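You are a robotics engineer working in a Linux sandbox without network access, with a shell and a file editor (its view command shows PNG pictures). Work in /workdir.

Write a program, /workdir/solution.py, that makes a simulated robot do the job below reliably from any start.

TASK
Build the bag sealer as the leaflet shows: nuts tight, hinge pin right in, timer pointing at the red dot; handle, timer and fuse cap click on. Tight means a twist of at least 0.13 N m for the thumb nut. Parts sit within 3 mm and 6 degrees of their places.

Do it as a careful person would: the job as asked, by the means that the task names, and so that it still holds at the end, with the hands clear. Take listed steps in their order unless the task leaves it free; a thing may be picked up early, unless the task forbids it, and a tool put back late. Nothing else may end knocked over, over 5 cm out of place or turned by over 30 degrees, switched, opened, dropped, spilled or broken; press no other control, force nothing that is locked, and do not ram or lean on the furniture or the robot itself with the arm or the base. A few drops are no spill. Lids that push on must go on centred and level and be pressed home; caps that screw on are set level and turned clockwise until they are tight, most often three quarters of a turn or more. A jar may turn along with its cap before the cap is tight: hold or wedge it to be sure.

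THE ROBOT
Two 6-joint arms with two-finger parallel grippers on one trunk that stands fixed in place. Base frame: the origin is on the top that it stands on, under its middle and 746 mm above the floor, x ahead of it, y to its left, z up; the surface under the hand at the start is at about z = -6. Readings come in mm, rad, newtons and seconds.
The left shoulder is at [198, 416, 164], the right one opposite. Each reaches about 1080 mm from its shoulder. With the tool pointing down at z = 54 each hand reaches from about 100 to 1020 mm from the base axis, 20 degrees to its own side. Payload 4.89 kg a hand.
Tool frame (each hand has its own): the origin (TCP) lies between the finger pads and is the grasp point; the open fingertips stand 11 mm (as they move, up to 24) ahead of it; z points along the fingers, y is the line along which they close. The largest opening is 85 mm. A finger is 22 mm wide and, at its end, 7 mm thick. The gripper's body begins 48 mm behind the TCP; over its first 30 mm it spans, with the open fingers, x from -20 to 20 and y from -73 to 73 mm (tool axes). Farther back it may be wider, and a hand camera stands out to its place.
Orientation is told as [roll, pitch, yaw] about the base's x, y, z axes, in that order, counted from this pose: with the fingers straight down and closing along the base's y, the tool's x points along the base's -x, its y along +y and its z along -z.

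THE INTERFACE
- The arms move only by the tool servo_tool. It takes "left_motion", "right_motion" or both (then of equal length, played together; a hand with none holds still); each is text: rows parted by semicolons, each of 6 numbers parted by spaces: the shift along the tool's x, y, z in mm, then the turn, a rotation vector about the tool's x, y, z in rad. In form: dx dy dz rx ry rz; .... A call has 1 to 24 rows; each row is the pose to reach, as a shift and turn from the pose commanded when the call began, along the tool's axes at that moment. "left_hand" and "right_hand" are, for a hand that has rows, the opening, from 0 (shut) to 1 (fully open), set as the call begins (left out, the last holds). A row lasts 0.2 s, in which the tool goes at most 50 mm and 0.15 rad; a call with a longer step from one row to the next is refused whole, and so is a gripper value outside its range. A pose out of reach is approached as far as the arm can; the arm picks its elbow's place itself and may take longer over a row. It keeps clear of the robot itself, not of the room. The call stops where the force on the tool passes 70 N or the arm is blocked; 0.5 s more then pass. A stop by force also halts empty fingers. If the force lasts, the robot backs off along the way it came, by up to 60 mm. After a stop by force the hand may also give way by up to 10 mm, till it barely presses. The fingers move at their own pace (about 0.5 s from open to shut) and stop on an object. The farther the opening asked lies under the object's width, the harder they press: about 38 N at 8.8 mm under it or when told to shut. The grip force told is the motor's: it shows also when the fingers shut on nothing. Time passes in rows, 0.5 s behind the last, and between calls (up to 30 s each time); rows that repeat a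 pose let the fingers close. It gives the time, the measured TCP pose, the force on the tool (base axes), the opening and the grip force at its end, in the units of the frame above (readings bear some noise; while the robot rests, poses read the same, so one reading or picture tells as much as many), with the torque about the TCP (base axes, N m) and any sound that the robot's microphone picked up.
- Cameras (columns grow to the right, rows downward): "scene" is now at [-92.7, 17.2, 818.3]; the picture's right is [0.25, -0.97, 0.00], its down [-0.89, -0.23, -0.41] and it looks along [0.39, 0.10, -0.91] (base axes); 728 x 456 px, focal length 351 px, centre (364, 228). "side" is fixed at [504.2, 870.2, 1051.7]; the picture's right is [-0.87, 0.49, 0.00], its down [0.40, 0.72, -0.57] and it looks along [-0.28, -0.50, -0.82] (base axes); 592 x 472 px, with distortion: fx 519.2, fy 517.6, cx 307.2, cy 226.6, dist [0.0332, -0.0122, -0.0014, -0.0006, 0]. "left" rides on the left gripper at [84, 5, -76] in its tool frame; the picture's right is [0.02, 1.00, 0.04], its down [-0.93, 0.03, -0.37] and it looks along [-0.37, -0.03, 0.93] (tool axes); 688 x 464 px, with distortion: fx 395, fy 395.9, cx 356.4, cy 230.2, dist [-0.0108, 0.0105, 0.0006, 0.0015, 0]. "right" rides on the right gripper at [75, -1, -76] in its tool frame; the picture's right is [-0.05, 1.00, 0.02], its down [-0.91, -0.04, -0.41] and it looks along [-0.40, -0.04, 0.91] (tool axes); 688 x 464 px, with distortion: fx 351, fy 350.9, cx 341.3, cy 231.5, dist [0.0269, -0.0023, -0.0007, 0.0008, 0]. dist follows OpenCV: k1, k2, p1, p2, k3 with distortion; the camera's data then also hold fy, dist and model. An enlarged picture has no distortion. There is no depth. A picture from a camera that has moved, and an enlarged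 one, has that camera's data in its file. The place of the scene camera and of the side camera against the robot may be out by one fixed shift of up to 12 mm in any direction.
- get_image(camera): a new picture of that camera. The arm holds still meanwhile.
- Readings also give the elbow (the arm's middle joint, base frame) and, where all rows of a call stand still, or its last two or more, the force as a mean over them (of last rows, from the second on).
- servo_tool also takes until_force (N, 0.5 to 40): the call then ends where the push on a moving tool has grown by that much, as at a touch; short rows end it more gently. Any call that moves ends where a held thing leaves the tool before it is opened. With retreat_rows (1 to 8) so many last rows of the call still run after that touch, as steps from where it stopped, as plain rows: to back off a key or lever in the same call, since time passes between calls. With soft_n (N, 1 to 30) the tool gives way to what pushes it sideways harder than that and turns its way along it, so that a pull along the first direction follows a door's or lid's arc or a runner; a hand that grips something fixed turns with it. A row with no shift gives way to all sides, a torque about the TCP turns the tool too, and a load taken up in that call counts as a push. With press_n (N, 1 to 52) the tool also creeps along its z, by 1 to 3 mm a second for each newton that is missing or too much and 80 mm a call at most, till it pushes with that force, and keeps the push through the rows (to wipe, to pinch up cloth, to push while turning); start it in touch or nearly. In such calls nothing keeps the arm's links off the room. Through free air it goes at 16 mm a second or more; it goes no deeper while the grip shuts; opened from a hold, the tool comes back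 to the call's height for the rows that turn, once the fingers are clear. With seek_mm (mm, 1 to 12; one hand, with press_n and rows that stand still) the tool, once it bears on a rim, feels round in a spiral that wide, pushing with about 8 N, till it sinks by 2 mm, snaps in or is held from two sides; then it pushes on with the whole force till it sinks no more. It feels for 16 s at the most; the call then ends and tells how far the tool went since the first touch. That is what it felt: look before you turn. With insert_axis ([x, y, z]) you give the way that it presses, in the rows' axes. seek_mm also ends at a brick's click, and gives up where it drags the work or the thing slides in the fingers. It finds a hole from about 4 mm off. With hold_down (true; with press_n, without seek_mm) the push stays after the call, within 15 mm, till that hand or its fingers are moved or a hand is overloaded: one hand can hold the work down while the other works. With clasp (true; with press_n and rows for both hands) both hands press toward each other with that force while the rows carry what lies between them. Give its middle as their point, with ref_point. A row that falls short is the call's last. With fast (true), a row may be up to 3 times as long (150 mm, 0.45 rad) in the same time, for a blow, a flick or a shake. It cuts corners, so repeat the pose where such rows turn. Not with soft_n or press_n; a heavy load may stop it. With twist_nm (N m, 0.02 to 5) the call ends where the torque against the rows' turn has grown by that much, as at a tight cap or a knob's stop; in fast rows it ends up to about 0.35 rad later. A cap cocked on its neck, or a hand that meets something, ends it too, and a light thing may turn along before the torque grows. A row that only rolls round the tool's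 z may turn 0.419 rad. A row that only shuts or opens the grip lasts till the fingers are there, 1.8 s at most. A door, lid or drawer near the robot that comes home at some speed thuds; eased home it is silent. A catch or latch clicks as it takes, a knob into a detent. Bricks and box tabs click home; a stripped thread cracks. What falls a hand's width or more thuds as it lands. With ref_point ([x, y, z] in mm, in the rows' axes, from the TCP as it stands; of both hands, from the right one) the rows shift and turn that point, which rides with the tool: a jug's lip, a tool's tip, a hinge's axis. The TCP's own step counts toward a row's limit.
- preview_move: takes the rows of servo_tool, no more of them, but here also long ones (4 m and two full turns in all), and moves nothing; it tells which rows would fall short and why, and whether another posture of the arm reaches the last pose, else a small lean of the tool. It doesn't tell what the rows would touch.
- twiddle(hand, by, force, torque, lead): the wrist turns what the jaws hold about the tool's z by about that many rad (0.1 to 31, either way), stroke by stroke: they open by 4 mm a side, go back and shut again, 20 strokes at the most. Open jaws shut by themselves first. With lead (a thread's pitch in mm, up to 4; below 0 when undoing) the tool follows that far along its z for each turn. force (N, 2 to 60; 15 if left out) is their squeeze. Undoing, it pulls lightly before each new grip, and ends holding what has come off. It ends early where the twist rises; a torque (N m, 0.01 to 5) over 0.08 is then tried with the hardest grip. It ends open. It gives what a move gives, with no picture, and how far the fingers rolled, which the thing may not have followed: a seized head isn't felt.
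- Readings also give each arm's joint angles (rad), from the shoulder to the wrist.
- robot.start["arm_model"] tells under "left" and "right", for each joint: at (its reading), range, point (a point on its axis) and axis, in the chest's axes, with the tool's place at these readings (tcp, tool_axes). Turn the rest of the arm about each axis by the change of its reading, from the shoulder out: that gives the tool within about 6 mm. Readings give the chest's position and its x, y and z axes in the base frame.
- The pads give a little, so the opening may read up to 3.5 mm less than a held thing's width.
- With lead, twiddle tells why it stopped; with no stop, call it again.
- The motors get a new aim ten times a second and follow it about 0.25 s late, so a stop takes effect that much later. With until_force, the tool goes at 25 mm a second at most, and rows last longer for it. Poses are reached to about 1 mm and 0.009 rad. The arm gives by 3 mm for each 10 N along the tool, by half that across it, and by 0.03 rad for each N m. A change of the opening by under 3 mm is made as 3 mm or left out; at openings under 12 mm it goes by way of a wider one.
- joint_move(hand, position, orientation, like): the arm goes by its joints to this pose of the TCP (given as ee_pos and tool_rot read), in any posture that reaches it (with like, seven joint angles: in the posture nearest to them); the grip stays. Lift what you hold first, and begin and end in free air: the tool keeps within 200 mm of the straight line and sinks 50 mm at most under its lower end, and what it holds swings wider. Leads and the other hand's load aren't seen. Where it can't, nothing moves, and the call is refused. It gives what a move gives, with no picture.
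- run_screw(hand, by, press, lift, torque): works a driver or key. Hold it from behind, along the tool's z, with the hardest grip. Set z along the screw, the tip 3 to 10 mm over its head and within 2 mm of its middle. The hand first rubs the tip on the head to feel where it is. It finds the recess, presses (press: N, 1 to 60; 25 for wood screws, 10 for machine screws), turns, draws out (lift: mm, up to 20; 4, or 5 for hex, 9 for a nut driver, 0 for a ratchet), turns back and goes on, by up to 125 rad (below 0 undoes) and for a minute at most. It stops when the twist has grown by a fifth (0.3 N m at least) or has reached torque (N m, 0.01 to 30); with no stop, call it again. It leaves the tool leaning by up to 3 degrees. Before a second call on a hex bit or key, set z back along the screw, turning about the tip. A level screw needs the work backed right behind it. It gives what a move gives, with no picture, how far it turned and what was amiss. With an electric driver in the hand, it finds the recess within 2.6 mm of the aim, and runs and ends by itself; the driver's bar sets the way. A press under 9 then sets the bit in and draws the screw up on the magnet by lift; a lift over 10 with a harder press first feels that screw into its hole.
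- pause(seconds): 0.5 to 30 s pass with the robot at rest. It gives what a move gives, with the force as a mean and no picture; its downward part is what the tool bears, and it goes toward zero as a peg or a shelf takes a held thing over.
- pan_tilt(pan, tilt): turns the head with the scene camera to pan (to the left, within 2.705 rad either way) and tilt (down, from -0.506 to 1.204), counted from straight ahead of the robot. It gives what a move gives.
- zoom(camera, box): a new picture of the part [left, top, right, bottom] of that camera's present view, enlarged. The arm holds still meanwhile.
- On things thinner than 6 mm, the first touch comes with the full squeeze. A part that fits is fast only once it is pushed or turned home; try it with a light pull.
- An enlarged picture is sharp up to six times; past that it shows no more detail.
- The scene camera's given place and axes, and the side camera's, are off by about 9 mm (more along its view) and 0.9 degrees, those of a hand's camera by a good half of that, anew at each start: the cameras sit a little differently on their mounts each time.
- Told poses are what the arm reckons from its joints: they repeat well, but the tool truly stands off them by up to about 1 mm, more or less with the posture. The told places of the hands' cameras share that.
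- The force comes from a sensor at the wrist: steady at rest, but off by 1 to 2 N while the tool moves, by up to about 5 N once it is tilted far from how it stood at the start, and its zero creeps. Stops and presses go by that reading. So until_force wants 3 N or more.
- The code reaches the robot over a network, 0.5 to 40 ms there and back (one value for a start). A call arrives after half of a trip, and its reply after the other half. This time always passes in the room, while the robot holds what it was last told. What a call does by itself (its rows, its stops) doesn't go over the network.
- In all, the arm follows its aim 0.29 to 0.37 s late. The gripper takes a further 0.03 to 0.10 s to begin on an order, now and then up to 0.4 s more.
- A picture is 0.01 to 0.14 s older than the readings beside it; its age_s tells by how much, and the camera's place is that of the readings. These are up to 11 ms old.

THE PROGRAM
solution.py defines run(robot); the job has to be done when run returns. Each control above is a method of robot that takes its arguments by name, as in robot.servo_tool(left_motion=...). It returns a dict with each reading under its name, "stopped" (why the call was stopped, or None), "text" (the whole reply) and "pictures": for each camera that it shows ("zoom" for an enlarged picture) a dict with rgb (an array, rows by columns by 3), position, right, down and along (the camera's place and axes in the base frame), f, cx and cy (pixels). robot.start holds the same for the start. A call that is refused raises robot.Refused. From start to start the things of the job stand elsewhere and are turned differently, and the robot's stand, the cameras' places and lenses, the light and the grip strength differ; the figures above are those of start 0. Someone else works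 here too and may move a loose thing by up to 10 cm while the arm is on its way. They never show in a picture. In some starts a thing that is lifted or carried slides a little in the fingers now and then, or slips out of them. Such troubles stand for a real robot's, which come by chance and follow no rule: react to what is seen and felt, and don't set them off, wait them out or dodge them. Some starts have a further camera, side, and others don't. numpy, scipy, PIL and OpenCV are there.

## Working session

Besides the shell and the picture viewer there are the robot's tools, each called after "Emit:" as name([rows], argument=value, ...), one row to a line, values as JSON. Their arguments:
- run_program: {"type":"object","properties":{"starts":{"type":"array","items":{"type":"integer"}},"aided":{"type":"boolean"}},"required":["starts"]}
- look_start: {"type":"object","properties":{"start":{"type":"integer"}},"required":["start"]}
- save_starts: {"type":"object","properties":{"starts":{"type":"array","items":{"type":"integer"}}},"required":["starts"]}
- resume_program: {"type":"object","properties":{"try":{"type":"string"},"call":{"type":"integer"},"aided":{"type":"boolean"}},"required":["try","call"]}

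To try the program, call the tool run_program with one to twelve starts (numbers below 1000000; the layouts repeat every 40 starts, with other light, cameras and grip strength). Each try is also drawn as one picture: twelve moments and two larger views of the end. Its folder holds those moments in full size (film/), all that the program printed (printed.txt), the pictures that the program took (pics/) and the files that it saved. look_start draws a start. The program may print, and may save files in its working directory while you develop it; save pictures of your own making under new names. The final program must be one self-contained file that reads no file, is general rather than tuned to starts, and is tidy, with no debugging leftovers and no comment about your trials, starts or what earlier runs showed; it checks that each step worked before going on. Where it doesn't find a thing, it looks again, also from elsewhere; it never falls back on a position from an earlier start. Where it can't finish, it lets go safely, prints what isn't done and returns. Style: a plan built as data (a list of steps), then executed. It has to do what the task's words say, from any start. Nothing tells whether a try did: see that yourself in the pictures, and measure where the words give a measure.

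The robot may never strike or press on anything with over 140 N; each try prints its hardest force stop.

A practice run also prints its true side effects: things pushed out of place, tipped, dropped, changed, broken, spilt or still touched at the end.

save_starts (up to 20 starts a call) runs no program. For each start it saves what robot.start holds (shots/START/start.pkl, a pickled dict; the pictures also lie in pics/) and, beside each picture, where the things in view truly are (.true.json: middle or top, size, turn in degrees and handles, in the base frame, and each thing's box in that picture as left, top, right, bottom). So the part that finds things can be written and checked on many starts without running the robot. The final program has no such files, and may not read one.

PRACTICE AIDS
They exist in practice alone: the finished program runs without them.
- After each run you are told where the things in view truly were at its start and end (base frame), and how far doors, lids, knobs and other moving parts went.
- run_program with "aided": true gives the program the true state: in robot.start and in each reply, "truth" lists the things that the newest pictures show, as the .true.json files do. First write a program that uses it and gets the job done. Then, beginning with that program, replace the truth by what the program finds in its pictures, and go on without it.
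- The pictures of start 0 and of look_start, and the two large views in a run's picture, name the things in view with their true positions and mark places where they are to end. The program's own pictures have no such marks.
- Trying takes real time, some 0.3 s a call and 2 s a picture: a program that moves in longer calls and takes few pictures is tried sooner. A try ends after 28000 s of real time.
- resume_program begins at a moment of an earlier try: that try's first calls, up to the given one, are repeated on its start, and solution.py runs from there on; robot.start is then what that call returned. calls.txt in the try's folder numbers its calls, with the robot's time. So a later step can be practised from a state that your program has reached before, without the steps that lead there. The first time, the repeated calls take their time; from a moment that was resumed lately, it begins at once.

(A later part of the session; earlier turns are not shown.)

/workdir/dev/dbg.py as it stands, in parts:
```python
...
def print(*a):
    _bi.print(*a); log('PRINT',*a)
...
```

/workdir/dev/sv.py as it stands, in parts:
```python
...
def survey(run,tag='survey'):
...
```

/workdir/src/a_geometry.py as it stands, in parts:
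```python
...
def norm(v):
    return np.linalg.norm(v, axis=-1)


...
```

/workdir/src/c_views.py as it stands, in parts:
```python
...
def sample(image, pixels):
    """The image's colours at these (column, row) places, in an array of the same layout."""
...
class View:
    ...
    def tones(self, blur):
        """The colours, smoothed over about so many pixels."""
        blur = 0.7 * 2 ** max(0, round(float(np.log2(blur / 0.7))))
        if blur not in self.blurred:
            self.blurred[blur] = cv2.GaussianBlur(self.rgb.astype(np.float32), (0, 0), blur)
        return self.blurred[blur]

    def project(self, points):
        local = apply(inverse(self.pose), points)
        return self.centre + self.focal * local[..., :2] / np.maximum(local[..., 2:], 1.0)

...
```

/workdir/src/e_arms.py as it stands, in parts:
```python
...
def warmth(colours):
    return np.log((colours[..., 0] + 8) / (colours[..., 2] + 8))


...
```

Emit:
run_program(starts=[240,242,244,245,249,253,255,256,258,259,277,279], aided=true)

```text
start 240: the program ran to its end; ended at 2358 s after 1340 calls; force stops 0; side effects: none; picture: runs/016_start240/film.png
truly, at the start (base frame, mm): sealer body middle [275.0, 157.0, 42.0], turned 40.0 degrees; insulating bar middle [192.0, -113.0, 15.0], turned -6.0 degrees; heating strip middle [356.0, 377.0, 12.0], turned -172.0 degrees; non-stick cover middle [201.0, -178.0, 12.0], turned -14.0 degrees; clamp strip middle [364.0, 464.0, 12.0], turned -178.0 degrees; clamp strip middle [355.0, 419.0, 12.0], turned 5.0 degrees; ceramic fuse middle [373.0, 509.0, 17.0], turned -130.0 degrees; pressure arm middle [171.0, -275.0, 25.0], turned -6.0 degrees; hinge pin middle [487.0, 493.0, 9.0], turned -91.0 degrees; thumb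 nut middle [225.0, 452.0, 8.0], turned 21.0 degrees; thumb nut middle [261.0, 565.0, 8.0], turned -123.0 degrees; thumb nut middle [288.0, 538.0, 8.0], turned -158.0 degrees; thumb nut middle [249.0, 580.0, 8.0], turned 26.0 degrees; fuse cap middle [446.0, 537.0, 13.0], turned -167.0 degrees; timer knob middle [504.0, 413.0, 11.0], turned -68.0 degrees; arm handle middle [514.0, 555.0, 17.0], turned 16.0 degrees
truly, at the end (base frame, mm): sealer body middle [275.0, 157.0, 42.0], turned 40.0 degrees; insulating bar middle [244.0, 157.0, 47.0], turned 40.0 degrees; heating strip middle [244.0, 157.0, 55.0], turned -140.0 degrees; non-stick cover middle [244.0, 156.0, 52.0], turned 40.0 degrees; clamp strip middle [364.0, 464.0, 12.0], turned -178.0 degrees; clamp strip middle [355.0, 419.0, 12.0], turned 5.0 degrees; ceramic fuse middle [373.0, 509.0, 17.0], turned -130.0 degrees; pressure arm middle [171.0, -275.0, 25.0], turned -6.0 degrees; hinge pin middle [487.0, 493.0, 9.0], turned -91.0 degrees; thumb nut middle [225.0, 452.0, 8.0], turned 21.0 degrees; thumb nut middle [261.0, 565.0, 8.0], turned -123.0 degrees; thumb nut middle [288.0, 538.0, 8.0], turned -158.0 degrees; thumb nut middle [249.0, 580.0, 8.0], turned 26.0 degrees; fuse cap middle [446.0, 537.0, 13.0], turned -167.0 degrees; timer knob middle [504.0, 413.0, 11.0], turned -68.0 degrees; arm handle middle [514.0, 555.0, 17.0], turned 16.0 degrees
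clamp strip: it was not found
clamp strip: it was not found
clamp strip: it was not found
Not done: clamp strip, clamp strip, thumb nut, thumb nut, thumb nut, thumb nut, ceramic fuse, fuse cap, timer knob, pressure arm, hinge pin, arm handle

start 242: the program ran to its end; ended at 1823 s after 998 calls; force stops 0; side effects: none; picture: runs/016_start242/film.png
truly, at the start (base frame, mm): sealer body middle [329.0, -196.0, 45.0], turned 22.0 degrees; insulating bar middle [373.0, -414.0, 18.0], turned -19.0 degrees; heating strip middle [375.0, 36.0, 14.0], turned -166.0 degrees; non-stick cover middle [347.0, -487.0, 14.0], turned -19.0 degrees; clamp strip middle [356.0, 123.0, 15.0], turned -159.0 degrees; clamp strip middle [366.0, 83.0, 15.0], turned 21.0 degrees; ceramic fuse middle [350.0, 163.0, 20.0], turned 97.0 degrees; pressure arm middle [255.0, -625.0, 6.0], turned 170.0 degrees; hinge pin middle [476.0, 188.0, 11.0], turned -77.0 degrees; thumb nut middle [250.0, 64.0, 10.0], turned -89.0 degrees; thumb nut middle [202.0, 247.0, 1.0], turned 84.0 degrees; thumb nut middle [289.0, 143.0, 10.0], turned -31.0 degrees; thumb nut middle [290.0, 206.0, 10.0], turned -163.0 degrees; fuse cap middle [497.0, 233.0, 16.0], turned 56.0 degrees; timer knob middle [495.0, 105.0, 13.0], turned -171.0 degrees; arm handle middle [509.0, 24.0, 11.0], turned 9.0 degrees
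truly, at the end (base frame, mm): sealer body middle [328.0, -195.0, 45.0], turned 23.0 degrees; insulating bar middle [298.0, -186.0, 51.0], turned 23.0 degrees; heating strip middle [299.0, -186.0, 59.0], turned -157.0 degrees; non-stick cover middle [298.0, -186.0, 55.0], turned 23.0 degrees; clamp strip middle [289.0, -164.0, 56.0], turned -157.0 degrees; clamp strip middle [308.0, -208.0, 56.0], turned 22.0 degrees; ceramic fuse middle [230.0, -281.0, 67.0], turned 68.0 degrees; pressure arm middle [317.0, -178.0, 81.0], turned 23.0 degrees; hinge pin middle [433.0, -136.0, 79.0], turned 22.0 degrees; thumb nut middle [245.0, -235.0, 65.0], turned 48.0 degrees; thumb nut middle [226.0, -190.0, 65.0], turned -65.0 degrees; thumb nut middle [351.0, -138.0, 65.0], turned 138.0 degrees; thumb nut middle [370.0, -183.0, 65.0], turned 10.0 degrees; fuse cap middle [230.0, -282.0, 75.0], turned 74.0 degrees; timer knob middle [320.0, -239.0, 61.0], turned 22.0 degrees; arm handle middle [218.0, -219.0, 106.0], turned 56.0 degrees
thumb nut: the fingers closed to 7.9 mm, not to 17.0
thumb nut: it is no longer where it was seen
The bag sealer is built.

start 244: the program ran to its end; ended at 1704 s after 981 calls; force stops 0; side effects: none; picture: runs/016_start244/film.png
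truly, at the start (base frame, mm): sealer body middle [221.0, -85.0, 43.0], turned -123.0 degrees; insulating bar middle [285.0, -350.0, 16.0], turned 22.0 degrees; heating strip middle [273.0, 110.0, 13.0], turned 3.0 degrees; non-stick cover middle [313.0, -419.0, 13.0], turned 22.0 degrees; clamp strip middle [264.0, 199.0, 13.0], turned -166.0 degrees; clamp strip middle [269.0, 156.0, 13.0], turned 6.0 degrees; pressure arm middle [340.0, -499.0, 27.0], turned 22.0 degrees; hinge pin middle [388.0, 244.0, 9.0], turned -85.0 degrees; thumb nut middle [131.0, 220.0, 9.0], turned -91.0 degrees; thumb nut middle [182.0, 257.0, 9.0], turned 73.0 degrees; thumb nut middle [223.0, 334.0, 0.0], turned 5.0 degrees; fuse cap middle [210.0, 282.0, 14.0], turned -34.0 degrees; timer knob middle [136.0, 142.0, 11.0], turned -10.0 degrees; arm handle middle [285.0, 310.0, 18.0], turned 112.0 degrees; leaflet middle [588.0, -55.0, 127.0], turned -82.0 degrees
truly, at the end (base frame, mm): sealer body middle [220.0, -85.0, 43.0], turned -123.0 degrees; insulating bar middle [248.0, -75.0, 48.0], turned 57.0 degrees; heating strip middle [249.0, -76.0, 56.0], turned 57.0 degrees; non-stick cover middle [248.0, -76.0, 53.0], turned 57.0 degrees; clamp strip middle [268.0, -88.0, 53.0], turned 57.0 degrees; clamp strip middle [229.0, -63.0, 53.0], turned -123.0 degrees; pressure arm middle [239.0, -92.0, 77.0], turned -123.0 degrees; hinge pin middle [169.0, -190.0, 76.0], turned -123.0 degrees; thumb nut middle [264.0, -8.0, 61.0], turned -168.0 degrees; thumb nut middle [193.0, -118.0, 61.0], turned 70.0 degrees; thumb nut middle [232.0, -143.0, 61.0], turned 43.0 degrees; thumb nut middle [304.0, -33.0, 61.0], turned -158.0 degrees; fuse cap middle [251.0, 38.0, 71.0], turned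 -25.0 degrees; timer knob middle [202.0, -46.0, 58.0], turned -123.0 degrees; arm handle middle [296.0, -5.0, 101.0], turned 21.0 degrees; arm board middle [316.0, -428.0, 9.0], turned -68.0 degrees
arm handle: it has slipped out of the fingers
The bag sealer is built.

start 245: the program ran to its end; ended at 1824 s after 976 calls; force stops 0; side effects: none; picture: runs/016_start245/film.png
truly, at the start (base frame, mm): sealer body middle [288.0, 37.0, 49.0], turned 171.0 degrees; insulating bar middle [229.0, -117.0, 22.0], turned 13.0 degrees; heating strip middle [376.0, 281.0, 18.0], turned -178.0 degrees; non-stick cover middle [246.0, -192.0, 18.0], turned 13.0 degrees; clamp strip middle [372.0, 370.0, 19.0], turned 11.0 degrees; clamp strip middle [369.0, 325.0, 19.0], turned -175.0 degrees; ceramic fuse middle [386.0, 417.0, 24.0], turned -71.0 degrees; pressure arm middle [261.0, -277.0, 33.0], turned 13.0 degrees; hinge pin middle [496.0, 409.0, 15.0], turned -88.0 degrees; thumb nut middle [256.0, 331.0, 14.0], turned 179.0 degrees; thumb nut middle [211.0, 467.0, 9.0], turned -122.0 degrees; thumb nut middle [339.0, 399.0, 14.0], turned 76.0 degrees; thumb nut middle [385.0, 449.0, 14.0], turned -44.0 degrees; fuse cap middle [422.0, 422.0, 20.0], turned 150.0 degrees; timer knob middle [206.0, 418.0, 8.0], turned -33.0 degrees; arm handle middle [493.0, 484.0, 24.0], turned -165.0 degrees
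truly, at the end (base frame, mm): sealer body middle [287.0, 37.0, 49.0], turned 171.0 degrees; insulating bar middle [308.0, 14.0, 54.0], turned -9.0 degrees; heating strip middle [309.0, 14.0, 63.0], turned 171.0 degrees; non-stick cover middle [308.0, 14.0, 59.0], turned -9.0 degrees; clamp strip middle [305.0, -10.0, 60.0], turned -9.0 degrees; clamp strip middle [312.0, 37.0, 60.0], turned 171.0 degrees; ceramic fuse middle [416.0, 59.0, 71.0], turned -78.0 degrees; pressure arm middle [289.0, 16.0, 84.0], turned 171.0 degrees; hinge pin middle [167.0, 41.0, 83.0], turned 171.0 degrees; thumb nut middle [379.0, 27.0, 68.0], turned -147.0 degrees; thumb nut middle [245.0, 48.0, 68.0], turned 31.0 degrees; thumb nut middle [238.0, 1.0, 68.0], turned 159.0 degrees; thumb nut middle [371.0, -21.0, 68.0], turned -52.0 degrees; fuse cap middle [416.0, 59.0, 79.0], turned -157.0 degrees; timer knob middle [317.0, 70.0, 65.0], turned 171.0 degrees; arm handle middle [395.0, -1.0, 110.0], turned -154.0 degrees
The bag sealer is built.

start 249: the program ran to its end; ended at 1748 s after 955 calls; force stops 0; side effects: none; picture: runs/016_start249/film.png
truly, at the start (base frame, mm): sealer body middle [258.0, -95.0, 47.0], turned 24.0 degrees; insulating bar middle [303.0, -361.0, 19.0], turned 168.0 degrees; heating strip middle [324.0, 76.0, 15.0], turned -2.0 degrees; non-stick cover middle [308.0, -432.0, 15.0], turned -7.0 degrees; clamp strip middle [332.0, 167.0, 16.0], turned 160.0 degrees; clamp strip middle [326.0, 119.0, 16.0], turned 173.0 degrees; ceramic fuse middle [336.0, 196.0, 21.0], turned -166.0 degrees; pressure arm middle [306.0, -528.0, 26.0], turned -21.0 degrees; hinge pin middle [461.0, 195.0, 12.0], turned -92.0 degrees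; thumb nut middle [228.0, 229.0, 11.0], turned -178.0 degrees; thumb nut middle [92.0, 260.0, 2.0], turned 21.0 degrees; thumb nut middle [377.0, 203.0, 11.0], turned 145.0 degrees; thumb nut middle [333.0, 261.0, 11.0], turned -154.0 degrees; fuse cap middle [204.0, 124.0, 17.0], turned -164.0 degrees; timer knob middle [195.0, 220.0, 14.0], turned 173.0 degrees; arm handle middle [428.0, 271.0, 21.0], turned -131.0 degrees
truly, at the end (base frame, mm): sealer body middle [257.0, -96.0, 47.0], turned 24.0 degrees; insulating bar middle [227.0, -88.0, 52.0], turned -156.0 degrees; heating strip middle [226.0, -87.0, 61.0], turned 24.0 degrees; non-stick cover middle [226.0, -87.0, 57.0], turned 24.0 degrees; clamp strip middle [216.0, -65.0, 58.0], turned -156.0 degrees; clamp strip middle [236.0, -110.0, 58.0], turned -156.0 degrees; ceramic fuse middle [159.0, -187.0, 70.0], turned 128.0 degrees; pressure arm middle [245.0, -79.0, 83.0], turned 24.0 degrees; hinge pin middle [363.0, -31.0, 82.0], turned 24.0 degrees; thumb nut middle [173.0, -139.0, 67.0], turned 108.0 degrees; thumb nut middle [153.0, -93.0, 67.0], turned -29.0 degrees; thumb nut middle [280.0, -36.0, 67.0], turned 35.0 degrees; thumb nut middle [300.0, -82.0, 67.0], turned 79.0 degrees; fuse cap middle [159.0, -188.0, 78.0], turned -94.0 degrees; timer knob middle [250.0, -141.0, 63.0], turned 24.0 degrees; arm handle middle [144.0, -124.0, 109.0], turned -47.0 degrees
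The bag sealer is built.

start 253: the program ran to its end; ended at 823 s after 406 calls; force stops 0; side effects: none; picture: runs/016_start253/film.png
truly, at the start (base frame, mm): sealer body middle [282.0, -13.0, 44.0], turned 17.0 degrees; insulating bar middle [348.0, -195.0, 16.0], turned -180.0 degrees; heating strip middle [356.0, 224.0, 12.0], turned 178.0 degrees; non-stick cover middle [343.0, -279.0, 12.0], turned 0.0 degrees; clamp strip middle [344.0, 314.0, 13.0], turned 3.0 degrees; clamp strip middle [353.0, 263.0, 13.0], turned -4.0 degrees; ceramic fuse middle [335.0, 338.0, 18.0], turned -144.0 degrees; pressure arm middle [294.0, -446.0, 8.0], turned -159.0 degrees; hinge pin middle [474.0, 361.0, 9.0], turned -83.0 degrees; thumb nut middle [209.0, 256.0, 8.0], turned 68.0 degrees; thumb nut middle [174.0, 425.0, -1.0], turned 152.0 degrees; thumb nut middle [268.0, 352.0, 8.0], turned -154.0 degrees; thumb nut middle [240.0, 421.0, 8.0], turned 106.0 degrees; fuse cap middle [350.0, 396.0, 14.0], turned -136.0 degrees; timer knob middle [227.0, 340.0, 11.0], turned -51.0 degrees; arm handle middle [487.0, 454.0, 18.0], turned 104.0 degrees
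truly, at the end (base frame, mm): sealer body middle [282.0, -13.0, 44.0], turned 17.0 degrees; insulating bar middle [59.0, 169.0, -1.0], turned -30.0 degrees; heating strip middle [356.0, 224.0, 12.0], turned 178.0 degrees; non-stick cover middle [343.0, -279.0, 12.0], turned 0.0 degrees; clamp strip middle [344.0, 314.0, 13.0], turned 3.0 degrees; clamp strip middle [353.0, 263.0, 13.0], turned -4.0 degrees; ceramic fuse middle [335.0, 338.0, 18.0], turned -144.0 degrees; pressure arm middle [294.0, -447.0, 8.0], turned -159.0 degrees; hinge pin middle [474.0, 361.0, 9.0], turned -83.0 degrees; thumb nut middle [209.0, 256.0, 8.0], turned 68.0 degrees; thumb nut middle [174.0, 425.0, -1.0], turned 152.0 degrees; thumb nut middle [268.0, 352.0, 8.0], turned -154.0 degrees; thumb nut middle [240.0, 421.0, 8.0], turned 106.0 degrees; fuse cap middle [350.0, 396.0, 14.0], turned -136.0 degrees; timer knob middle [227.0, 340.0, 11.0], turned -51.0 degrees; arm handle middle [487.0, 454.0, 18.0], turned 104.0 degrees
insulating bar: it has slid in the fingers
insulating bar: it lies otherwise than it seemed
insulating bar: it has slid in the fingers
insulating bar: it lies otherwise than it seemed
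insulating bar: it has slid in the fingers
insulating bar: it lies otherwise than it seemed
insulating bar: it has slid in the fingers
insulating bar: it has slid in the fingers
insulating bar: it lies otherwise than it seemed
insulating bar: it has slid in the fingers
Not done: insulating bar, heating strip, non-stick cover, clamp strip, clamp strip, thumb nut, thumb nut, thumb nut, thumb nut, ceramic fuse, fuse cap, timer knob, pressure arm, hinge pin, arm handle

start 255: the program ran to its end; ended at 1802 s after 1042 calls; force stops 0; side effects: none; picture: runs/016_start255/film.png
truly, at the start (base frame, mm): sealer body middle [327.0, -158.0, 44.0], turned -120.0 degrees; insulating bar middle [358.0, -401.0, 17.0], turned -162.0 degrees; heating strip middle [321.0, 77.0, 13.0], turned -162.0 degrees; non-stick cover middle [371.0, -478.0, 13.0], turned 23.0 degrees; clamp strip middle [293.0, 162.0, 14.0], turned -165.0 degrees; clamp strip middle [307.0, 124.0, 14.0], turned -168.0 degrees; pressure arm middle [395.0, -549.0, 26.0], turned 16.0 degrees; hinge pin middle [409.0, 229.0, 10.0], turned -74.0 degrees; thumb nut middle [167.0, 143.0, 9.0], turned -76.0 degrees; thumb nut middle [197.0, 215.0, 9.0], turned 112.0 degrees; thumb nut middle [237.0, 200.0, 9.0], turned -74.0 degrees; thumb nut middle [179.0, 273.0, 0.0], turned 180.0 degrees; fuse cap middle [156.0, 7.0, 6.0], turned -15.0 degrees; timer knob middle [327.0, 290.0, 12.0], turned 135.0 degrees; arm handle middle [441.0, 292.0, 10.0], turned -116.0 degrees; leaflet middle [638.0, -146.0, 127.0], turned -77.0 degrees
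truly, at the end (base frame, mm): sealer body middle [326.0, -157.0, 44.0], turned -120.0 degrees; insulating bar middle [355.0, -146.0, 50.0], turned -120.0 degrees; heating strip middle [355.0, -146.0, 58.0], turned -120.0 degrees; non-stick cover middle [355.0, -146.0, 54.0], turned 60.0 degrees; clamp strip middle [376.0, -159.0, 55.0], turned 60.0 degrees; clamp strip middle [334.0, -134.0, 55.0], turned -120.0 degrees; pressure arm middle [346.0, -164.0, 80.0], turned -120.0 degrees; hinge pin middle [279.0, -269.0, 78.0], turned -120.0 degrees; thumb nut middle [368.0, -75.0, 64.0], turned -178.0 degrees; thumb nut middle [300.0, -193.0, 64.0], turned 4.0 degrees; thumb nut middle [342.0, -217.0, 64.0], turned -170.0 degrees; thumb nut middle [410.0, -100.0, 64.0], turned 94.0 degrees; fuse cap middle [351.0, -29.0, 74.0], turned 93.0 degrees; timer knob middle [306.0, -118.0, 60.0], turned -120.0 degrees; arm handle middle [400.0, -72.0, 105.0], turned -133.0 degrees; leaflet middle [638.0, -146.0, 127.0], turned -77.0 degrees
heating strip: the fingers closed to 0.0 mm, not to 5.4
pressure arm: it lies otherwise than it seemed
arm handle: the fingers closed to 25.2 mm, not to 34.7
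arm handle: it is no longer where it was seen
The bag sealer is built.

start 256: the program ran to its end; ended at 1775 s after 978 calls; force stops 0; side effects: none; picture: runs/016_start256/film.png
truly, at the start (base frame, mm): sealer body middle [323.0, -26.0, 46.0], turned 11.0 degrees; insulating bar middle [304.0, -273.0, 20.0], turned -6.0 degrees; heating strip middle [367.0, 154.0, 16.0], turned 0.0 degrees; non-stick cover middle [296.0, -347.0, 16.0], turned -6.0 degrees; clamp strip middle [377.0, 236.0, 17.0], turned -15.0 degrees; clamp strip middle [371.0, 197.0, 17.0], turned 170.0 degrees; ceramic fuse middle [393.0, 273.0, 21.0], turned -149.0 degrees; pressure arm middle [183.0, -271.0, 27.0], turned -98.0 degrees; hinge pin middle [504.0, 249.0, 13.0], turned -99.0 degrees; thumb nut middle [195.0, 335.0, 4.0], turned -80.0 degrees; thumb nut middle [276.0, 324.0, 12.0], turned -17.0 degrees; thumb nut middle [317.0, 310.0, 12.0], turned 27.0 degrees; thumb nut middle [324.0, 383.0, 4.0], turned -145.0 degrees; fuse cap middle [427.0, 285.0, 18.0], turned 176.0 degrees; timer knob middle [515.0, 172.0, 15.0], turned -136.0 degrees; arm handle middle [378.0, 349.0, 21.0], turned -151.0 degrees
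truly, at the end (base frame, mm): sealer body middle [322.0, -25.0, 46.0], turned 11.0 degrees; insulating bar middle [296.0, -11.0, 52.0], turned 11.0 degrees; heating strip middle [296.0, -11.0, 60.0], turned 11.0 degrees; non-stick cover middle [295.0, -10.0, 56.0], turned 11.0 degrees; clamp strip middle [291.0, 12.0, 57.0], turned 11.0 degrees; clamp strip middle [300.0, -34.0, 57.0], turned -169.0 degrees; ceramic fuse middle [212.0, -88.0, 68.0], turned -134.0 degrees; pressure arm middle [314.0, -8.0, 81.0], turned 11.0 degrees; hinge pin middle [434.0, 11.0, 79.0], turned 11.0 degrees; thumb nut middle [365.0, -22.0, 65.0], turned -9.0 degrees; thumb nut middle [356.0, 25.0, 65.0], turned 92.0 degrees; thumb nut middle [236.0, -47.0, 65.0], turned 134.0 degrees; thumb nut middle [227.0, 0.0, 65.0], turned -154.0 degrees; fuse cap middle [212.0, -88.0, 75.0], turned -82.0 degrees; timer knob middle [306.0, -65.0, 62.0], turned 10.0 degrees; arm handle middle [213.0, -28.0, 105.0], turned 145.0 degrees
thumb nut: the arms are in each other's way
The bag sealer is built.

start 258: the program ran to its end; ended at 2222 s after 1231 calls; force stops 0; side effects: none; picture: runs/016_start258/film.png
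truly, at the start (base frame, mm): sealer body middle [316.0, -8.0, 49.0], turned 178.0 degrees; insulating bar middle [419.0, -302.0, 22.0], turned -173.0 degrees; heating strip middle [331.0, 115.0, 18.0], turned -169.0 degrees; non-stick cover middle [417.0, -390.0, 18.0], turned 6.0 degrees; clamp strip middle [321.0, 204.0, 19.0], turned 17.0 degrees; clamp strip middle [328.0, 156.0, 19.0], turned 7.0 degrees; ceramic fuse middle [316.0, 239.0, 24.0], turned -100.0 degrees; pressure arm middle [437.0, -546.0, 9.0], turned -169.0 degrees; hinge pin middle [442.0, 253.0, 15.0], turned -82.0 degrees; thumb nut middle [217.0, 162.0, 14.0], turned 140.0 degrees; thumb nut middle [197.0, 286.0, 14.0], turned 152.0 degrees; thumb nut middle [310.0, 308.0, 14.0], turned 17.0 degrees; thumb nut middle [246.0, 305.0, 14.0], turned 1.0 degrees; fuse cap middle [229.0, 330.0, 11.0], turned 96.0 degrees; timer knob middle [278.0, 320.0, 17.0], turned -100.0 degrees; arm handle middle [473.0, 214.0, 24.0], turned 19.0 degrees
truly, at the end (base frame, mm): sealer body middle [315.0, -8.0, 49.0], turned 178.0 degrees; insulating bar middle [339.0, -28.0, 55.0], turned 178.0 degrees; heating strip middle [339.0, -28.0, 63.0], turned 179.0 degrees; non-stick cover middle [338.0, -29.0, 59.0], turned -1.0 degrees; clamp strip middle [338.0, -52.0, 60.0], turned -2.0 degrees; clamp strip middle [339.0, -5.0, 60.0], turned -1.0 degrees; ceramic fuse middle [439.0, 30.0, 71.0], turned -110.0 degrees; pressure arm middle [320.0, -28.0, 84.0], turned 178.0 degrees; hinge pin middle [196.0, -20.0, 83.0], turned 178.0 degrees; thumb nut middle [406.0, -6.0, 68.0], turned -7.0 degrees; thumb nut middle [270.0, -50.0, 68.0], turned 47.0 degrees; thumb nut middle [405.0, -54.0, 68.0],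 turned -125.0 degrees; thumb nut middle [272.0, -2.0, 68.0], turned 180.0 degrees; fuse cap middle [439.0, 31.0, 79.0], turned 117.0 degrees; timer knob middle [340.0, 29.0, 65.0], turned 178.0 degrees; arm handle middle [426.0, -31.0, 109.0], turned -20.0 degrees
insulating bar: an end stands 5.4 mm high
insulating bar: an end stands 5.4 mm high
insulating bar: an end stands 5.5 mm high
thumb nut: it is not tight, and stands 2.3 mm high
thumb nut: it is not tight, and stands 2.5 mm high
pressure arm: the fingers met something beside it
The bag sealer is built.

start 259: the program ran to its end; ended at 1711 s after 987 calls; force stops 0; side effects: none; picture: runs/016_start259/film.png
truly, at the start (base frame, mm): sealer body middle [414.0, 21.0, 48.0], turned 158.0 degrees; insulating bar middle [282.0, -146.0, 20.0], turned 6.0 degrees; heating strip middle [421.0, 261.0, 17.0], turned -171.0 degrees; non-stick cover middle [291.0, -224.0, 16.0], turned 6.0 degrees; clamp strip middle [423.0, 346.0, 17.0], turned 17.0 degrees; clamp strip middle [420.0, 300.0, 17.0], turned 15.0 degrees; ceramic fuse middle [407.0, 380.0, 22.0], turned -76.0 degrees; pressure arm middle [307.0, -313.0, 28.0], turned 22.0 degrees; hinge pin middle [554.0, 375.0, 13.0], turned -93.0 degrees; thumb nut middle [265.0, 398.0, 7.0], turned -84.0 degrees; thumb nut middle [300.0, 453.0, 12.0], turned 123.0 degrees; thumb nut middle [333.0, 403.0, 12.0], turned 75.0 degrees; thumb nut middle [370.0, 460.0, 12.0], turned 10.0 degrees; fuse cap middle [555.0, 255.0, 18.0], turned -52.0 degrees; timer knob middle [540.0, 320.0, 15.0], turned -172.0 degrees; arm handle middle [458.0, 398.0, 22.0], turned -7.0 degrees
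truly, at the end (base frame, mm): sealer body middle [414.0, 21.0, 48.0], turned 158.0 degrees; insulating bar middle [429.0, -7.0, 54.0], turned -22.0 degrees; heating strip middle [429.0, -7.0, 62.0], turned 158.0 degrees; non-stick cover middle [428.0, -7.0, 58.0], turned -22.0 degrees; clamp strip middle [420.0, -29.0, 59.0], turned -22.0 degrees; clamp strip middle [438.0, 16.0, 59.0], turned -22.0 degrees; ceramic fuse middle [547.0, 13.0, 71.0], turned -94.0 degrees; pressure arm middle [411.0, 1.0, 84.0], turned 158.0 degrees; hinge pin middle [296.0, 54.0, 83.0], turned 157.0 degrees; thumb nut middle [356.0, -3.0, 68.0], turned -67.0 degrees; thumb nut middle [374.0, 42.0, 68.0], turned 112.0 degrees; thumb nut middle [502.0, -10.0, 68.0], turned 136.0 degrees; thumb nut middle [483.0, -55.0, 68.0], turned 84.0 degrees; fuse cap middle [547.0, 13.0, 78.0], turned -21.0 degrees; timer knob middle [451.0, 47.0, 64.0], turned 157.0 degrees; arm handle middle [512.0, -40.0, 110.0], turned 70.0 degrees
arm handle: it is no longer where it was seen
The bag sealer is built.

start 277: the program ran to its end; ended at 1874 s after 957 calls; force stops 0; side effects: none; picture: runs/016_start277/film.png
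truly, at the start (base frame, mm): sealer body middle [240.0, 61.0, 43.0], turned 136.0 degrees; insulating bar middle [189.0, -131.0, 16.0], turned 161.0 degrees; heating strip middle [324.0, 253.0, 12.0], turned 168.0 degrees; non-stick cover middle [190.0, -201.0, 12.0], turned -17.0 degrees; clamp strip middle [332.0, 339.0, 13.0], turned 168.0 degrees; clamp strip middle [326.0, 295.0, 13.0], turned 175.0 degrees; ceramic fuse middle [322.0, 381.0, 18.0], turned -155.0 degrees; pressure arm middle [160.0, -284.0, 27.0], turned -17.0 degrees; hinge pin middle [464.0, 359.0, 9.0], turned -97.0 degrees; thumb nut middle [201.0, 355.0, 8.0], turned 160.0 degrees; thumb nut middle [169.0, 397.0, -1.0], turned 177.0 degrees; thumb nut middle [276.0, 379.0, 8.0], turned 86.0 degrees; thumb nut middle [293.0, 414.0, 8.0], turned 83.0 degrees; fuse cap middle [453.0, 420.0, 14.0], turned -179.0 degrees; timer knob middle [357.0, 482.0, 2.0], turned 89.0 degrees; arm handle middle [465.0, 281.0, 18.0], turned -131.0 degrees
truly, at the end (base frame, mm): sealer body middle [239.0, 59.0, 43.0], turned 136.0 degrees; insulating bar middle [243.0, 28.0, 49.0], turned -45.0 degrees; heating strip middle [242.0, 28.0, 57.0], turned 136.0 degrees; non-stick cover middle [243.0, 28.0, 54.0], turned -44.0 degrees; clamp strip middle [225.0, 10.0, 54.0], turned 136.0 degrees; clamp strip middle [260.0, 45.0, 54.0], turned 136.0 degrees; ceramic fuse middle [358.0, 2.0, 65.0], turned -177.0 degrees; pressure arm middle [228.0, 41.0, 79.0], turned 135.0 degrees; hinge pin middle [143.0, 133.0, 78.0], turned 136.0 degrees; thumb nut middle [308.0, -2.0, 63.0], turned -30.0 degrees; thumb nut middle [211.0, 93.0, 63.0], turned -44.0 degrees; thumb nut middle [177.0, 59.0, 63.0], turned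 -36.0 degrees; thumb nut middle [274.0, -37.0, 63.0], turned -93.0 degrees; fuse cap middle [358.0, 3.0, 73.0], turned 98.0 degrees; timer knob middle [283.0, 69.0, 59.0], turned 135.0 degrees; arm handle middle [305.0, -34.0, 104.0], turned -49.0 degrees
thumb nut: the fingers met something beside it
pressure arm: it lies otherwise than it seemed
The bag sealer is built.

start 279: the program ran to its end; ended at 1795 s after 969 calls; force stops 0; side effects: none; picture: runs/016_start279/film.png
truly, at the start (base frame, mm): sealer body middle [379.0, -111.0, 46.0], turned 44.0 degrees; insulating bar middle [366.0, -355.0, 19.0], turned 10.0 degrees; heating strip middle [304.0, 67.0, 16.0], turned -162.0 degrees; non-stick cover middle [379.0, -429.0, 16.0], turned 10.0 degrees; clamp strip middle [283.0, 146.0, 17.0], turned 18.0 degrees; clamp strip middle [296.0, 104.0, 17.0], turned -158.0 degrees; ceramic fuse middle [276.0, 210.0, 21.0], turned 144.0 degrees; pressure arm middle [390.0, -514.0, 31.0], turned 10.0 degrees; hinge pin middle [398.0, 213.0, 13.0], turned -76.0 degrees; thumb nut middle [140.0, 86.0, 3.0], turned 152.0 degrees; thumb nut middle [174.0, 234.0, 12.0], turned -48.0 degrees; thumb nut middle [189.0, 196.0, 12.0], turned 116.0 degrees; thumb nut middle [193.0, 247.0, 12.0], turned -162.0 degrees; fuse cap middle [472.0, 141.0, 8.0], turned -75.0 degrees; timer knob middle [104.0, 247.0, 6.0], turned -40.0 degrees; arm handle middle [379.0, 315.0, 13.0], turned 7.0 degrees
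truly, at the end (base frame, mm): sealer body middle [377.0, -109.0, 46.0], turned 44.0 degrees; insulating bar middle [347.0, -112.0, 52.0], turned 44.0 degrees; heating strip middle [347.0, -112.0, 60.0], turned -136.0 degrees; non-stick cover middle [347.0, -112.0, 56.0], turned 45.0 degrees; clamp strip middle [331.0, -95.0, 57.0], turned -136.0 degrees; clamp strip middle [363.0, -130.0, 57.0], turned -136.0 degrees; ceramic fuse middle [319.0, -224.0, 68.0], turned 130.0 degrees; pressure arm middle [360.0, -99.0, 81.0], turned 44.0 degrees; hinge pin middle [451.0, -17.0, 80.0], turned 44.0 degrees; thumb nut middle [316.0, -176.0, 65.0], turned -163.0 degrees; thumb nut middle [283.0, -142.0, 65.0], turned -101.0 degrees; thumb nut middle [378.0, -49.0, 65.0], turned 41.0 degrees; thumb nut middle [411.0, -83.0, 65.0], turned 116.0 degrees; fuse cap middle [319.0, -224.0, 75.0], turned 106.0 degrees; timer knob middle [386.0, -152.0, 62.0], turned 45.0 degrees; arm handle middle [285.0, -172.0, 106.0], turned -51.0 degrees
thumb nut: it is not tight, and stands 2.2 mm high
The bag sealer is built.
```

```bash
cd /workdir/runs && grep -h "hint\|EXAMINED\|rivals\|MISSING" 016_start240/log.txt | head -24 | cut -c1-230; echo; grep -v "^   pic\|^   #" 016_start253/log.txt | sed -n '1,14p' | cut -c1-200; sed -n '/======= 0/,$p' 016_start253/log.txt | grep -v "^   pic" | head -40 | cut -c1-190
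```

```text
hint pressure arm 0.958 [ 171.91 -275.31   -6.3 ]
  rivals [('pres', 1.0, 0.8, 667), ('pres', 1.0, 0.76, 670), ('pres', 1.0, 0.75, 667), ('pres', -1.0, 0.54, 1000), ('pres', -1.0, 0.52, 1000)]
  rivals [('pres', 1.0, 0.82, 1903), ('pres', 1.0, 0.76, 1914), ('pres', 1.0, 0.76, 1914), ('pres', -1.0, 0.55, 2817), ('pres', -1.0, 0.55, 2817)]
EXAMINED pressure arm -> pressure arm 0.815 0.669 1903 aside 1.108 low 9.132 up [0.02 0.   1.  ] sag 0.0 shown True 0.47 [0.81, 0.83]
hint pressure arm 0.807 [343.9  459.91  -6.3 ]
hint pressure arm 0.785 [ 108.84 -278.56   -6.3 ]
hint pressure arm 0.768 [384.44 417.86  -6.3 ]
hint clamp strip 0.747 [423.32 363.92  -6.3 ]
  rivals [('clam', 1.0, 0.48, 534), ('clam', 1.0, 0.48, 534), ('clam', 1.0, 0.48, 534), ('insu', 1.0, 0.4, 422), ('insu', 1.0, 0.39, 422)]
  rivals [('clam', 1.0, 0.38, 1245), ('insu', 0.0, 0.34, 1128), ('insu', -0.0, 0.34, 1128), ('clam', 1.0, 0.32, 1246), ('insu', -0.0, 0.33, 1146)]
EXAMINED clamp strip -> clamp strip 0.382 0.147 1245 aside 6.162 low 0.753 up [-0. -0.  1.] sag 0.0 shown False 0.47 [0.48, 0.32]
hint clamp strip 0.741 [ 188.79 -112.07    9.7 ]
  rivals [('insu', 1.0, 0.81, 428), ('insu', -0.0, 0.66, 428), ('insu', 0.0, 0.66, 428), ('clam', 1.0, 0.59, 422), ('clam', 0.0, 0.49, 422)]
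  rivals [('insu', 1.0, 0.75, 1125), ('insu', -0.0, 0.56, 1126), ('insu', 0.0, 0.56, 1126), ('clam', 1.0, 0.42, 1112), ('clam', 0.0, 0.37, 1109)]
EXAMINED clamp strip -> insulating bar 0.748 0.62 1125 aside 3.143 low 16.751 up [ 0. -0.  1.] sag 0.0 shown True 0.47 [0.81, 0.73]
hint clamp strip 0.716 [433.02 576.64  -6.3 ]
  rivals [('clam', 1.0, 0.33, 413), ('insu', 1.0, 0.32, 416), ('insu', 1.0, 0.32, 416), ('insu', 1.0, 0.32, 416), ('insu', -0.0, 0.31, 416)]
EXAMINED clamp strip -> clamp strip 0.329 0.213 413 aside
hint clamp strip 0.686 [360.05 574.78  -6.3 ]
  rivals [('insu', -0.0, 0.34, 414), ('insu', 0.0, 0.34, 414), ('insu', 1.0, 0.33, 414), ('insu', 1.0, 0.33, 414), ('insu', 1.0, 0.33, 414)]
EXAMINED clamp strip -> insulating bar 0.335 0.156 414 aside
hint clamp strip 0.682 [311.88 361.41  -6.3 ]
  rivals [('insu', 1.0, 0.5, 414), ('clam', 1.0, 0.49, 411), ('insu', 1.0, 0.48, 414), ('insu', 0.0, 0.47, 416), ('insu', -0.0, 0.47, 416)]
  rivals [('insu', -0.0, 0.39, 1059), ('insu', 0.0, 0.39, 1059), ('insu', 1.0, 0.39, 1057), ('insu', 1.0, 0.39, 1056), ('insu', 1.0, 0.39, 1057)]

find_body right 0.659 1301
align 0.584 893 [2.65 4.53 8.2 ]
station right 0.919 516
station right 0.805 978
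station right 0.793 790
station right 0.791 1300
station right 0.716 951
cal right [3.17 1.08 2.32] 0.98 [281.25 -12.87  -6.59] 0.292 [0.15 0.24 0.16 0.12 0.11]
find_body left 0.636 1297
align 0.584 895 [-2.45  3.01 -4.17]
station left 0.806 990
station left 0.766 896
station left 0.772 1241
station left 0.764 1028
======= 0 insulating bar t 442.4 call 205 real 747
  misfit [  38.7  -189.77  -33.13   31.79 -237.29  -33.12] [ -0.    -0.   -16.56]
  misfit [  38.7  -189.77  -33.13   31.79 -237.29  -33.12] [ -0.    -0.   -16.56]
choice insulating bar 3.637 left 22 (array([0., 0., 3.]), array([ 0.,  0., -1.]))
   #206 t=448.9 servo hand=60.0 l n=24 p=[362.3,-137.7,122.9] r=[-0.495,-0.007,0.0] F=[0.1,0.0,-1.4] T=[-0.12,0.01,0.01] gap=60.4/0.1 
   #207 t=450.1 servo hand=60.0 l n=2 p=[362.3,-137.6,122.7] r=[-0.495,-0.007,0.0] F=[0.1,-0.2,-1.3] T=[-0.08,0.0,0.02] gap=60.4/0.1 
   #210 t=451.8 servo l n=5 p=[347.4,-195.2,92.7] r=[0.002,-0.004,0.001] F=[0.8,1.0,-0.1] T=[-0.14,0.11,0.01] gap=60.4/0.0 
pick fit 0.854 0.812 0.758 944 [ 0.94  1.15 -0.7  -0.    0.    0.14] z 16.195 sag 0.0
   #213 t=453.2 servo hand=22.0 l n=2 p=[348.9,-194.0,48.0] r=[0.002,-0.004,0.001] F=[0.5,0.5,-0.1] T=[-0.06,0.07,0.01] gap=22.4/0.1 
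   #214 t=454.3 servo l n=2 p=[348.8,-194.0,47.9] r=[0.0,-0.004,0.001] F=[0.4,0.4,0.0] T=[-0.04,0.08,0.02] gap=22.4/0.1 
   #215 t=455.4 servo l n=2 p=[348.9,-194.0,48.0] r=[0.0,-0.004,0.001] F=[0.3,0.6,-0.3] T=[-0.08,0.06,0.02] gap=22.4/0.1 
   #216 t=456.5 servo l n=2 p=[348.6,-194.0,48.0] r=[0.0,-0.004,0.001] F=[0.5,0.7,-0.3] T=[-0.09,0.07,-0.01] gap=22.4/0.1 
   #217 t=457.6 servo l n=2 p=[348.1,-193.9,48.1] r=[0.0,-0.004,0.001] F=[0.6,0.1,-0.5] T=[0.01,0.09,0.01] gap=22.4/0.1 
   #218 t=458.7 servo l n=2 p=[348.1,-194.1,48.1] r=[0.002,-0.004,0.001] F=[0.8,0.2,0.3] T=[-0.03,0.11,0.01] gap=22.4/0.0 
   #219 t=460.0 servo until_force=4.5 l n=3 p=[348.3,-194.3,36.5] r=[0.002,-0.004,0.001] F=[0.3,0.2,0.0] T=[-0.01,0.04,0.02] gap=22.4/0.0 
   #220 t=461.5 servo hand=4.34 l n=3 p=[348.3,-194.2,36.5] r=[0.002,-0.004,0.001] F=[-0.1,0.9,0.8] T=[-0.06,0.11,-0.01] gap=13.6/34.8 
   #221 t=463.7 servo until_force=9 l n=5 p=[348.1,-193.9,72.4] r=[0.0,-0.004,0.001] F=[0.3,0.6,-0.8] T=[-0.07,0.04,-0.01] gap=13.6/34.6 
   #222 t=465.6 servo l n=6 p=[252.1,-0.8,130.6] r=[0.002,-0.011,0.286] F=[0.3,0.6,-0.4] T=[-0.06,0.04,0.01] gap=13.6/34.7 
   #223 t=471.1 servo hand=85.0 r n=2 p=[584.4,-117.5,264.0] r=[0.0,-0.002,-1.41] F=[-0.2,-0.5,-0.3] T=[0.06,-0.02,-0.01] gap=85.2/0.2 
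  body left 0.666 784 [-0.03  0.05 -0.12  0.    0.   -0.02]
  part 0.939 0.939 276 [-0.04  0.21 -3.91  0.   -0.42  0.28] 0.0
PRINT insulating bar: it has slid in the fingers
handing None
handing down [138.46 128.58  -6.93] [0. 0. 1.]
   #226 t=477.5 servo l n=24 p=[131.5,136.6,116.1] r=[0.002,0.01,-2.649] F=[0.0,0.9,-1.2] T=[-0.12,0.0,0.0] gap=13.6/34.6 
   #227 t=479.8 servo l n=8 p=[137.1,129.3,46.4] r=[0.0,0.009,-3.136] F=[0.7,0.4,-0.9] T=[-0.05,0.1,0.03] gap=13.6/34.4 
   #228 t=483.4 servo until_force=4 l n=19 p=[137.3,129.3,21.0] r=[-0.002,0.007,-3.136] F=[0.4,0.5,-0.9] T=[-0.06,0.05,0.01] gap=13.6/34.9 stopped in row 16 (left hand): the force on the too
   #229 t=484.3 servo l n=1 p=[137.7,129.0,22.4] r=[0.0,0.009,-3.136] F=[0.3,0.2,-0.6] T=[-0.02,0.05,0.02] gap=13.6/34.3 
   #230 t=485.8 servo hand=21.0 l n=3 p=[137.7,129.1,22.3] r=[0.0,0.009,-3.136] F=[0.2,0.3,0.2] T=[-0.06,0.02,0.03] gap=20.8/0.0 
   #231 t=487.1 servo l n=3 p=[137.6,129.3,57.0] r=[0.0,0.009,-3.136] F=[0.8,0.6,-0.3] T=[-0.08,0.13,0.01] gap=20.8/0.1 
choice insulating bar 5.642 left 22 (array([0., 0., 3.]), array([ 0.,  0., -1.]))
   #232 t=492.9 servo hand=60.0 l n=24 p=[150.7,86.3,126.7] r=[0.304,0.253,-0.627] F=[0.4,1.4,0.3] T=[-0.16,0.09,0.05] gap=59.6/0.0 
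   #233 t=495.4 servo hand=60.0 l n=9 p=[152.5,70.8,111.6] r=[0.501,-0.005,-0.002] F=[0.3,0.6,0.5] T=[-0.06,0.08,0.05] gap=59.6/0.0 
   #236 t=497.1 servo l n=5 p=[137.9,128.6,81.6] r=[0.001,-0.005,0.002] F=[0.2,0.5,0.3] T=[-0.07,0.01,0.03] gap=59.6/0.1 
pick fit 0.814 0.756 0.758 922 [-0.66 -0.01 -5.65 -0.12  0.34 -0.13] z 0.356 sag 0.0
PRINT insulating bar: it lies otherwise than it seemed
   #239 t=502.5 servo l n=22 p=[449.4,456.8,296.4] r=[0.0,0.002,0.445] F=[-0.3,0.1,-0.7] T=[0.02,-0.03,0.02] gap=59.6/0.0 
choice insulating bar 5.672 left 22 (array([0., 0., 3.]), array([ 0.,  0., -1.]))
   #240 t=510.7 servo hand=60.0 l n=24 p=[152.3,70.8,106.1] r=[0.496,-0.001,-0.003] F=[0.8,0.4,-0.7] T=[0.03,0.14,0.07] gap=59.6/0.0 
   #241 t=511.8 servo hand=60.0 l n=2 p=[152.4,70.8,106.2] r=[0.494,0.0,-0.002] F=[0.6,0.6,-0.5] T=[-0.02,0.11,0.05] gap=59.6/0.1 
```

```bash
cd /workdir/dev && sed -n '/======= 0/,$p' ../runs/016_start253/log.txt | grep "  body\|  part\|hand=85" | cut -c1-110 | head -20; python3 - <<'E'
exec(open('/workdir/dev/sv.py').read())
m,b,V=survey('016_start240'); V=[v for v in V if v.focal[0]<600]
c=np.array([360,440,12.]); V=sorted(V,key=lambda v:norm(v.project(c[None])[0]-v.size/2))[:1]+sorted(V,key=lambda v:norm(v.project(np.array([[192,-180,15.]]))[0]-v.size/2))[:1]
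cv2.imwrite('/tmp/m.png',np.hstack([v.rgb[...,::-1] for v in V]))
for v,P in zip(V,([(364,464,15),(355,419,15),(504,413,20),(360,440,2),(400,330,-6)],[(192,-113,21),(171,-275,41)])):
    col=sample(v.tones(1),v.project(np.array(P,float))); print(col.round(),warmth(col))
E
```

```text
   #223 t=471.1 servo hand=85.0 r n=2 p=[584.4,-117.5,264.0] r=[0.0,-0.002,-1.41] F=[-0.2,-0.5,-0.3] T=[0.06,-
  body left 0.666 784 [-0.03  0.05 -0.12  0.    0.   -0.02]
  part 0.939 0.939 276 [-0.04  0.21 -3.91  0.   -0.42  0.28] 0.0
   #254 t=530.0 servo hand=85.0 r n=2 p=[584.6,-117.5,263.9] r=[0.0,-0.002,-1.408] F=[-0.1,-0.4,-0.3] T=[0.05,
  body left 0.644 934 [ 0.03  0.05  0.02  0.    0.   -0.  ]
  part 0.938 0.938 272 [-0.04 -0.28 -3.46  0.23 -0.9   0.3 ] 0.0
   #287 t=593.8 servo hand=85.0 r n=2 p=[584.3,-117.3,263.8] r=[0.0,-0.002,-1.41] F=[0.2,-0.6,-0.2] T=[0.09,0.
  body left 0.607 1049 [ 0.38 -0.53 -0.09  0.    0.    0.01]
  part 0.954 0.954 312 [-0.06 -0.09 -4.63 -0.22 -0.65 -0.01] 0.0
   #320 t=655.1 servo hand=85.0 r n=2 p=[584.3,-117.2,263.7] r=[0.0,-0.002,-1.408] F=[0.1,-0.5,0.3] T=[0.05,0.
  body left 0.644 566 [-0.2   0.67 -0.11  0.    0.   -0.  ]
  part 0.93 0.929 278 [-0.04  0.35 -3.7   0.12 -0.92  0.1 ] 0.0
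   #345 t=707.4 servo hand=85.0 r n=2 p=[584.4,-117.4,263.7] r=[0.0,-0.002,-1.408] F=[0.0,-0.5,0.3] T=[0.06,0.
  body left 0.682 878 [-0.1  -0.03 -0.05  0.    0.   -0.02]
  part 0.939 0.938 262 [-0.07  0.15 -3.72 -0.23 -1.06  0.28] 0.0
   #378 t=775.0 servo hand=85.0 r n=2 p=[584.3,-117.4,263.7] r=[0.0,-0.002,-1.41] F=[0.2,-0.8,0.9] T=[0.12,0.0
  body left 0.645 673 [-0.01 -0.02 -0.    0.    0.   -0.  ]
  part 0.929 0.929 300 [ 0.    0.03 -3.61 -0.23 -0.66  0.13] 0.0
[[109. 147. 177.]
 [101. 137. 164.]
 [ 38.  52.  60.]
 [102. 110.  82.]
 [ 68.  71.  50.]] [-0.46 -0.46 -0.4   0.2   0.28]
[[129. 164. 182.]
 [ 14.  32.  59.]] [-0.33 -1.13]
```

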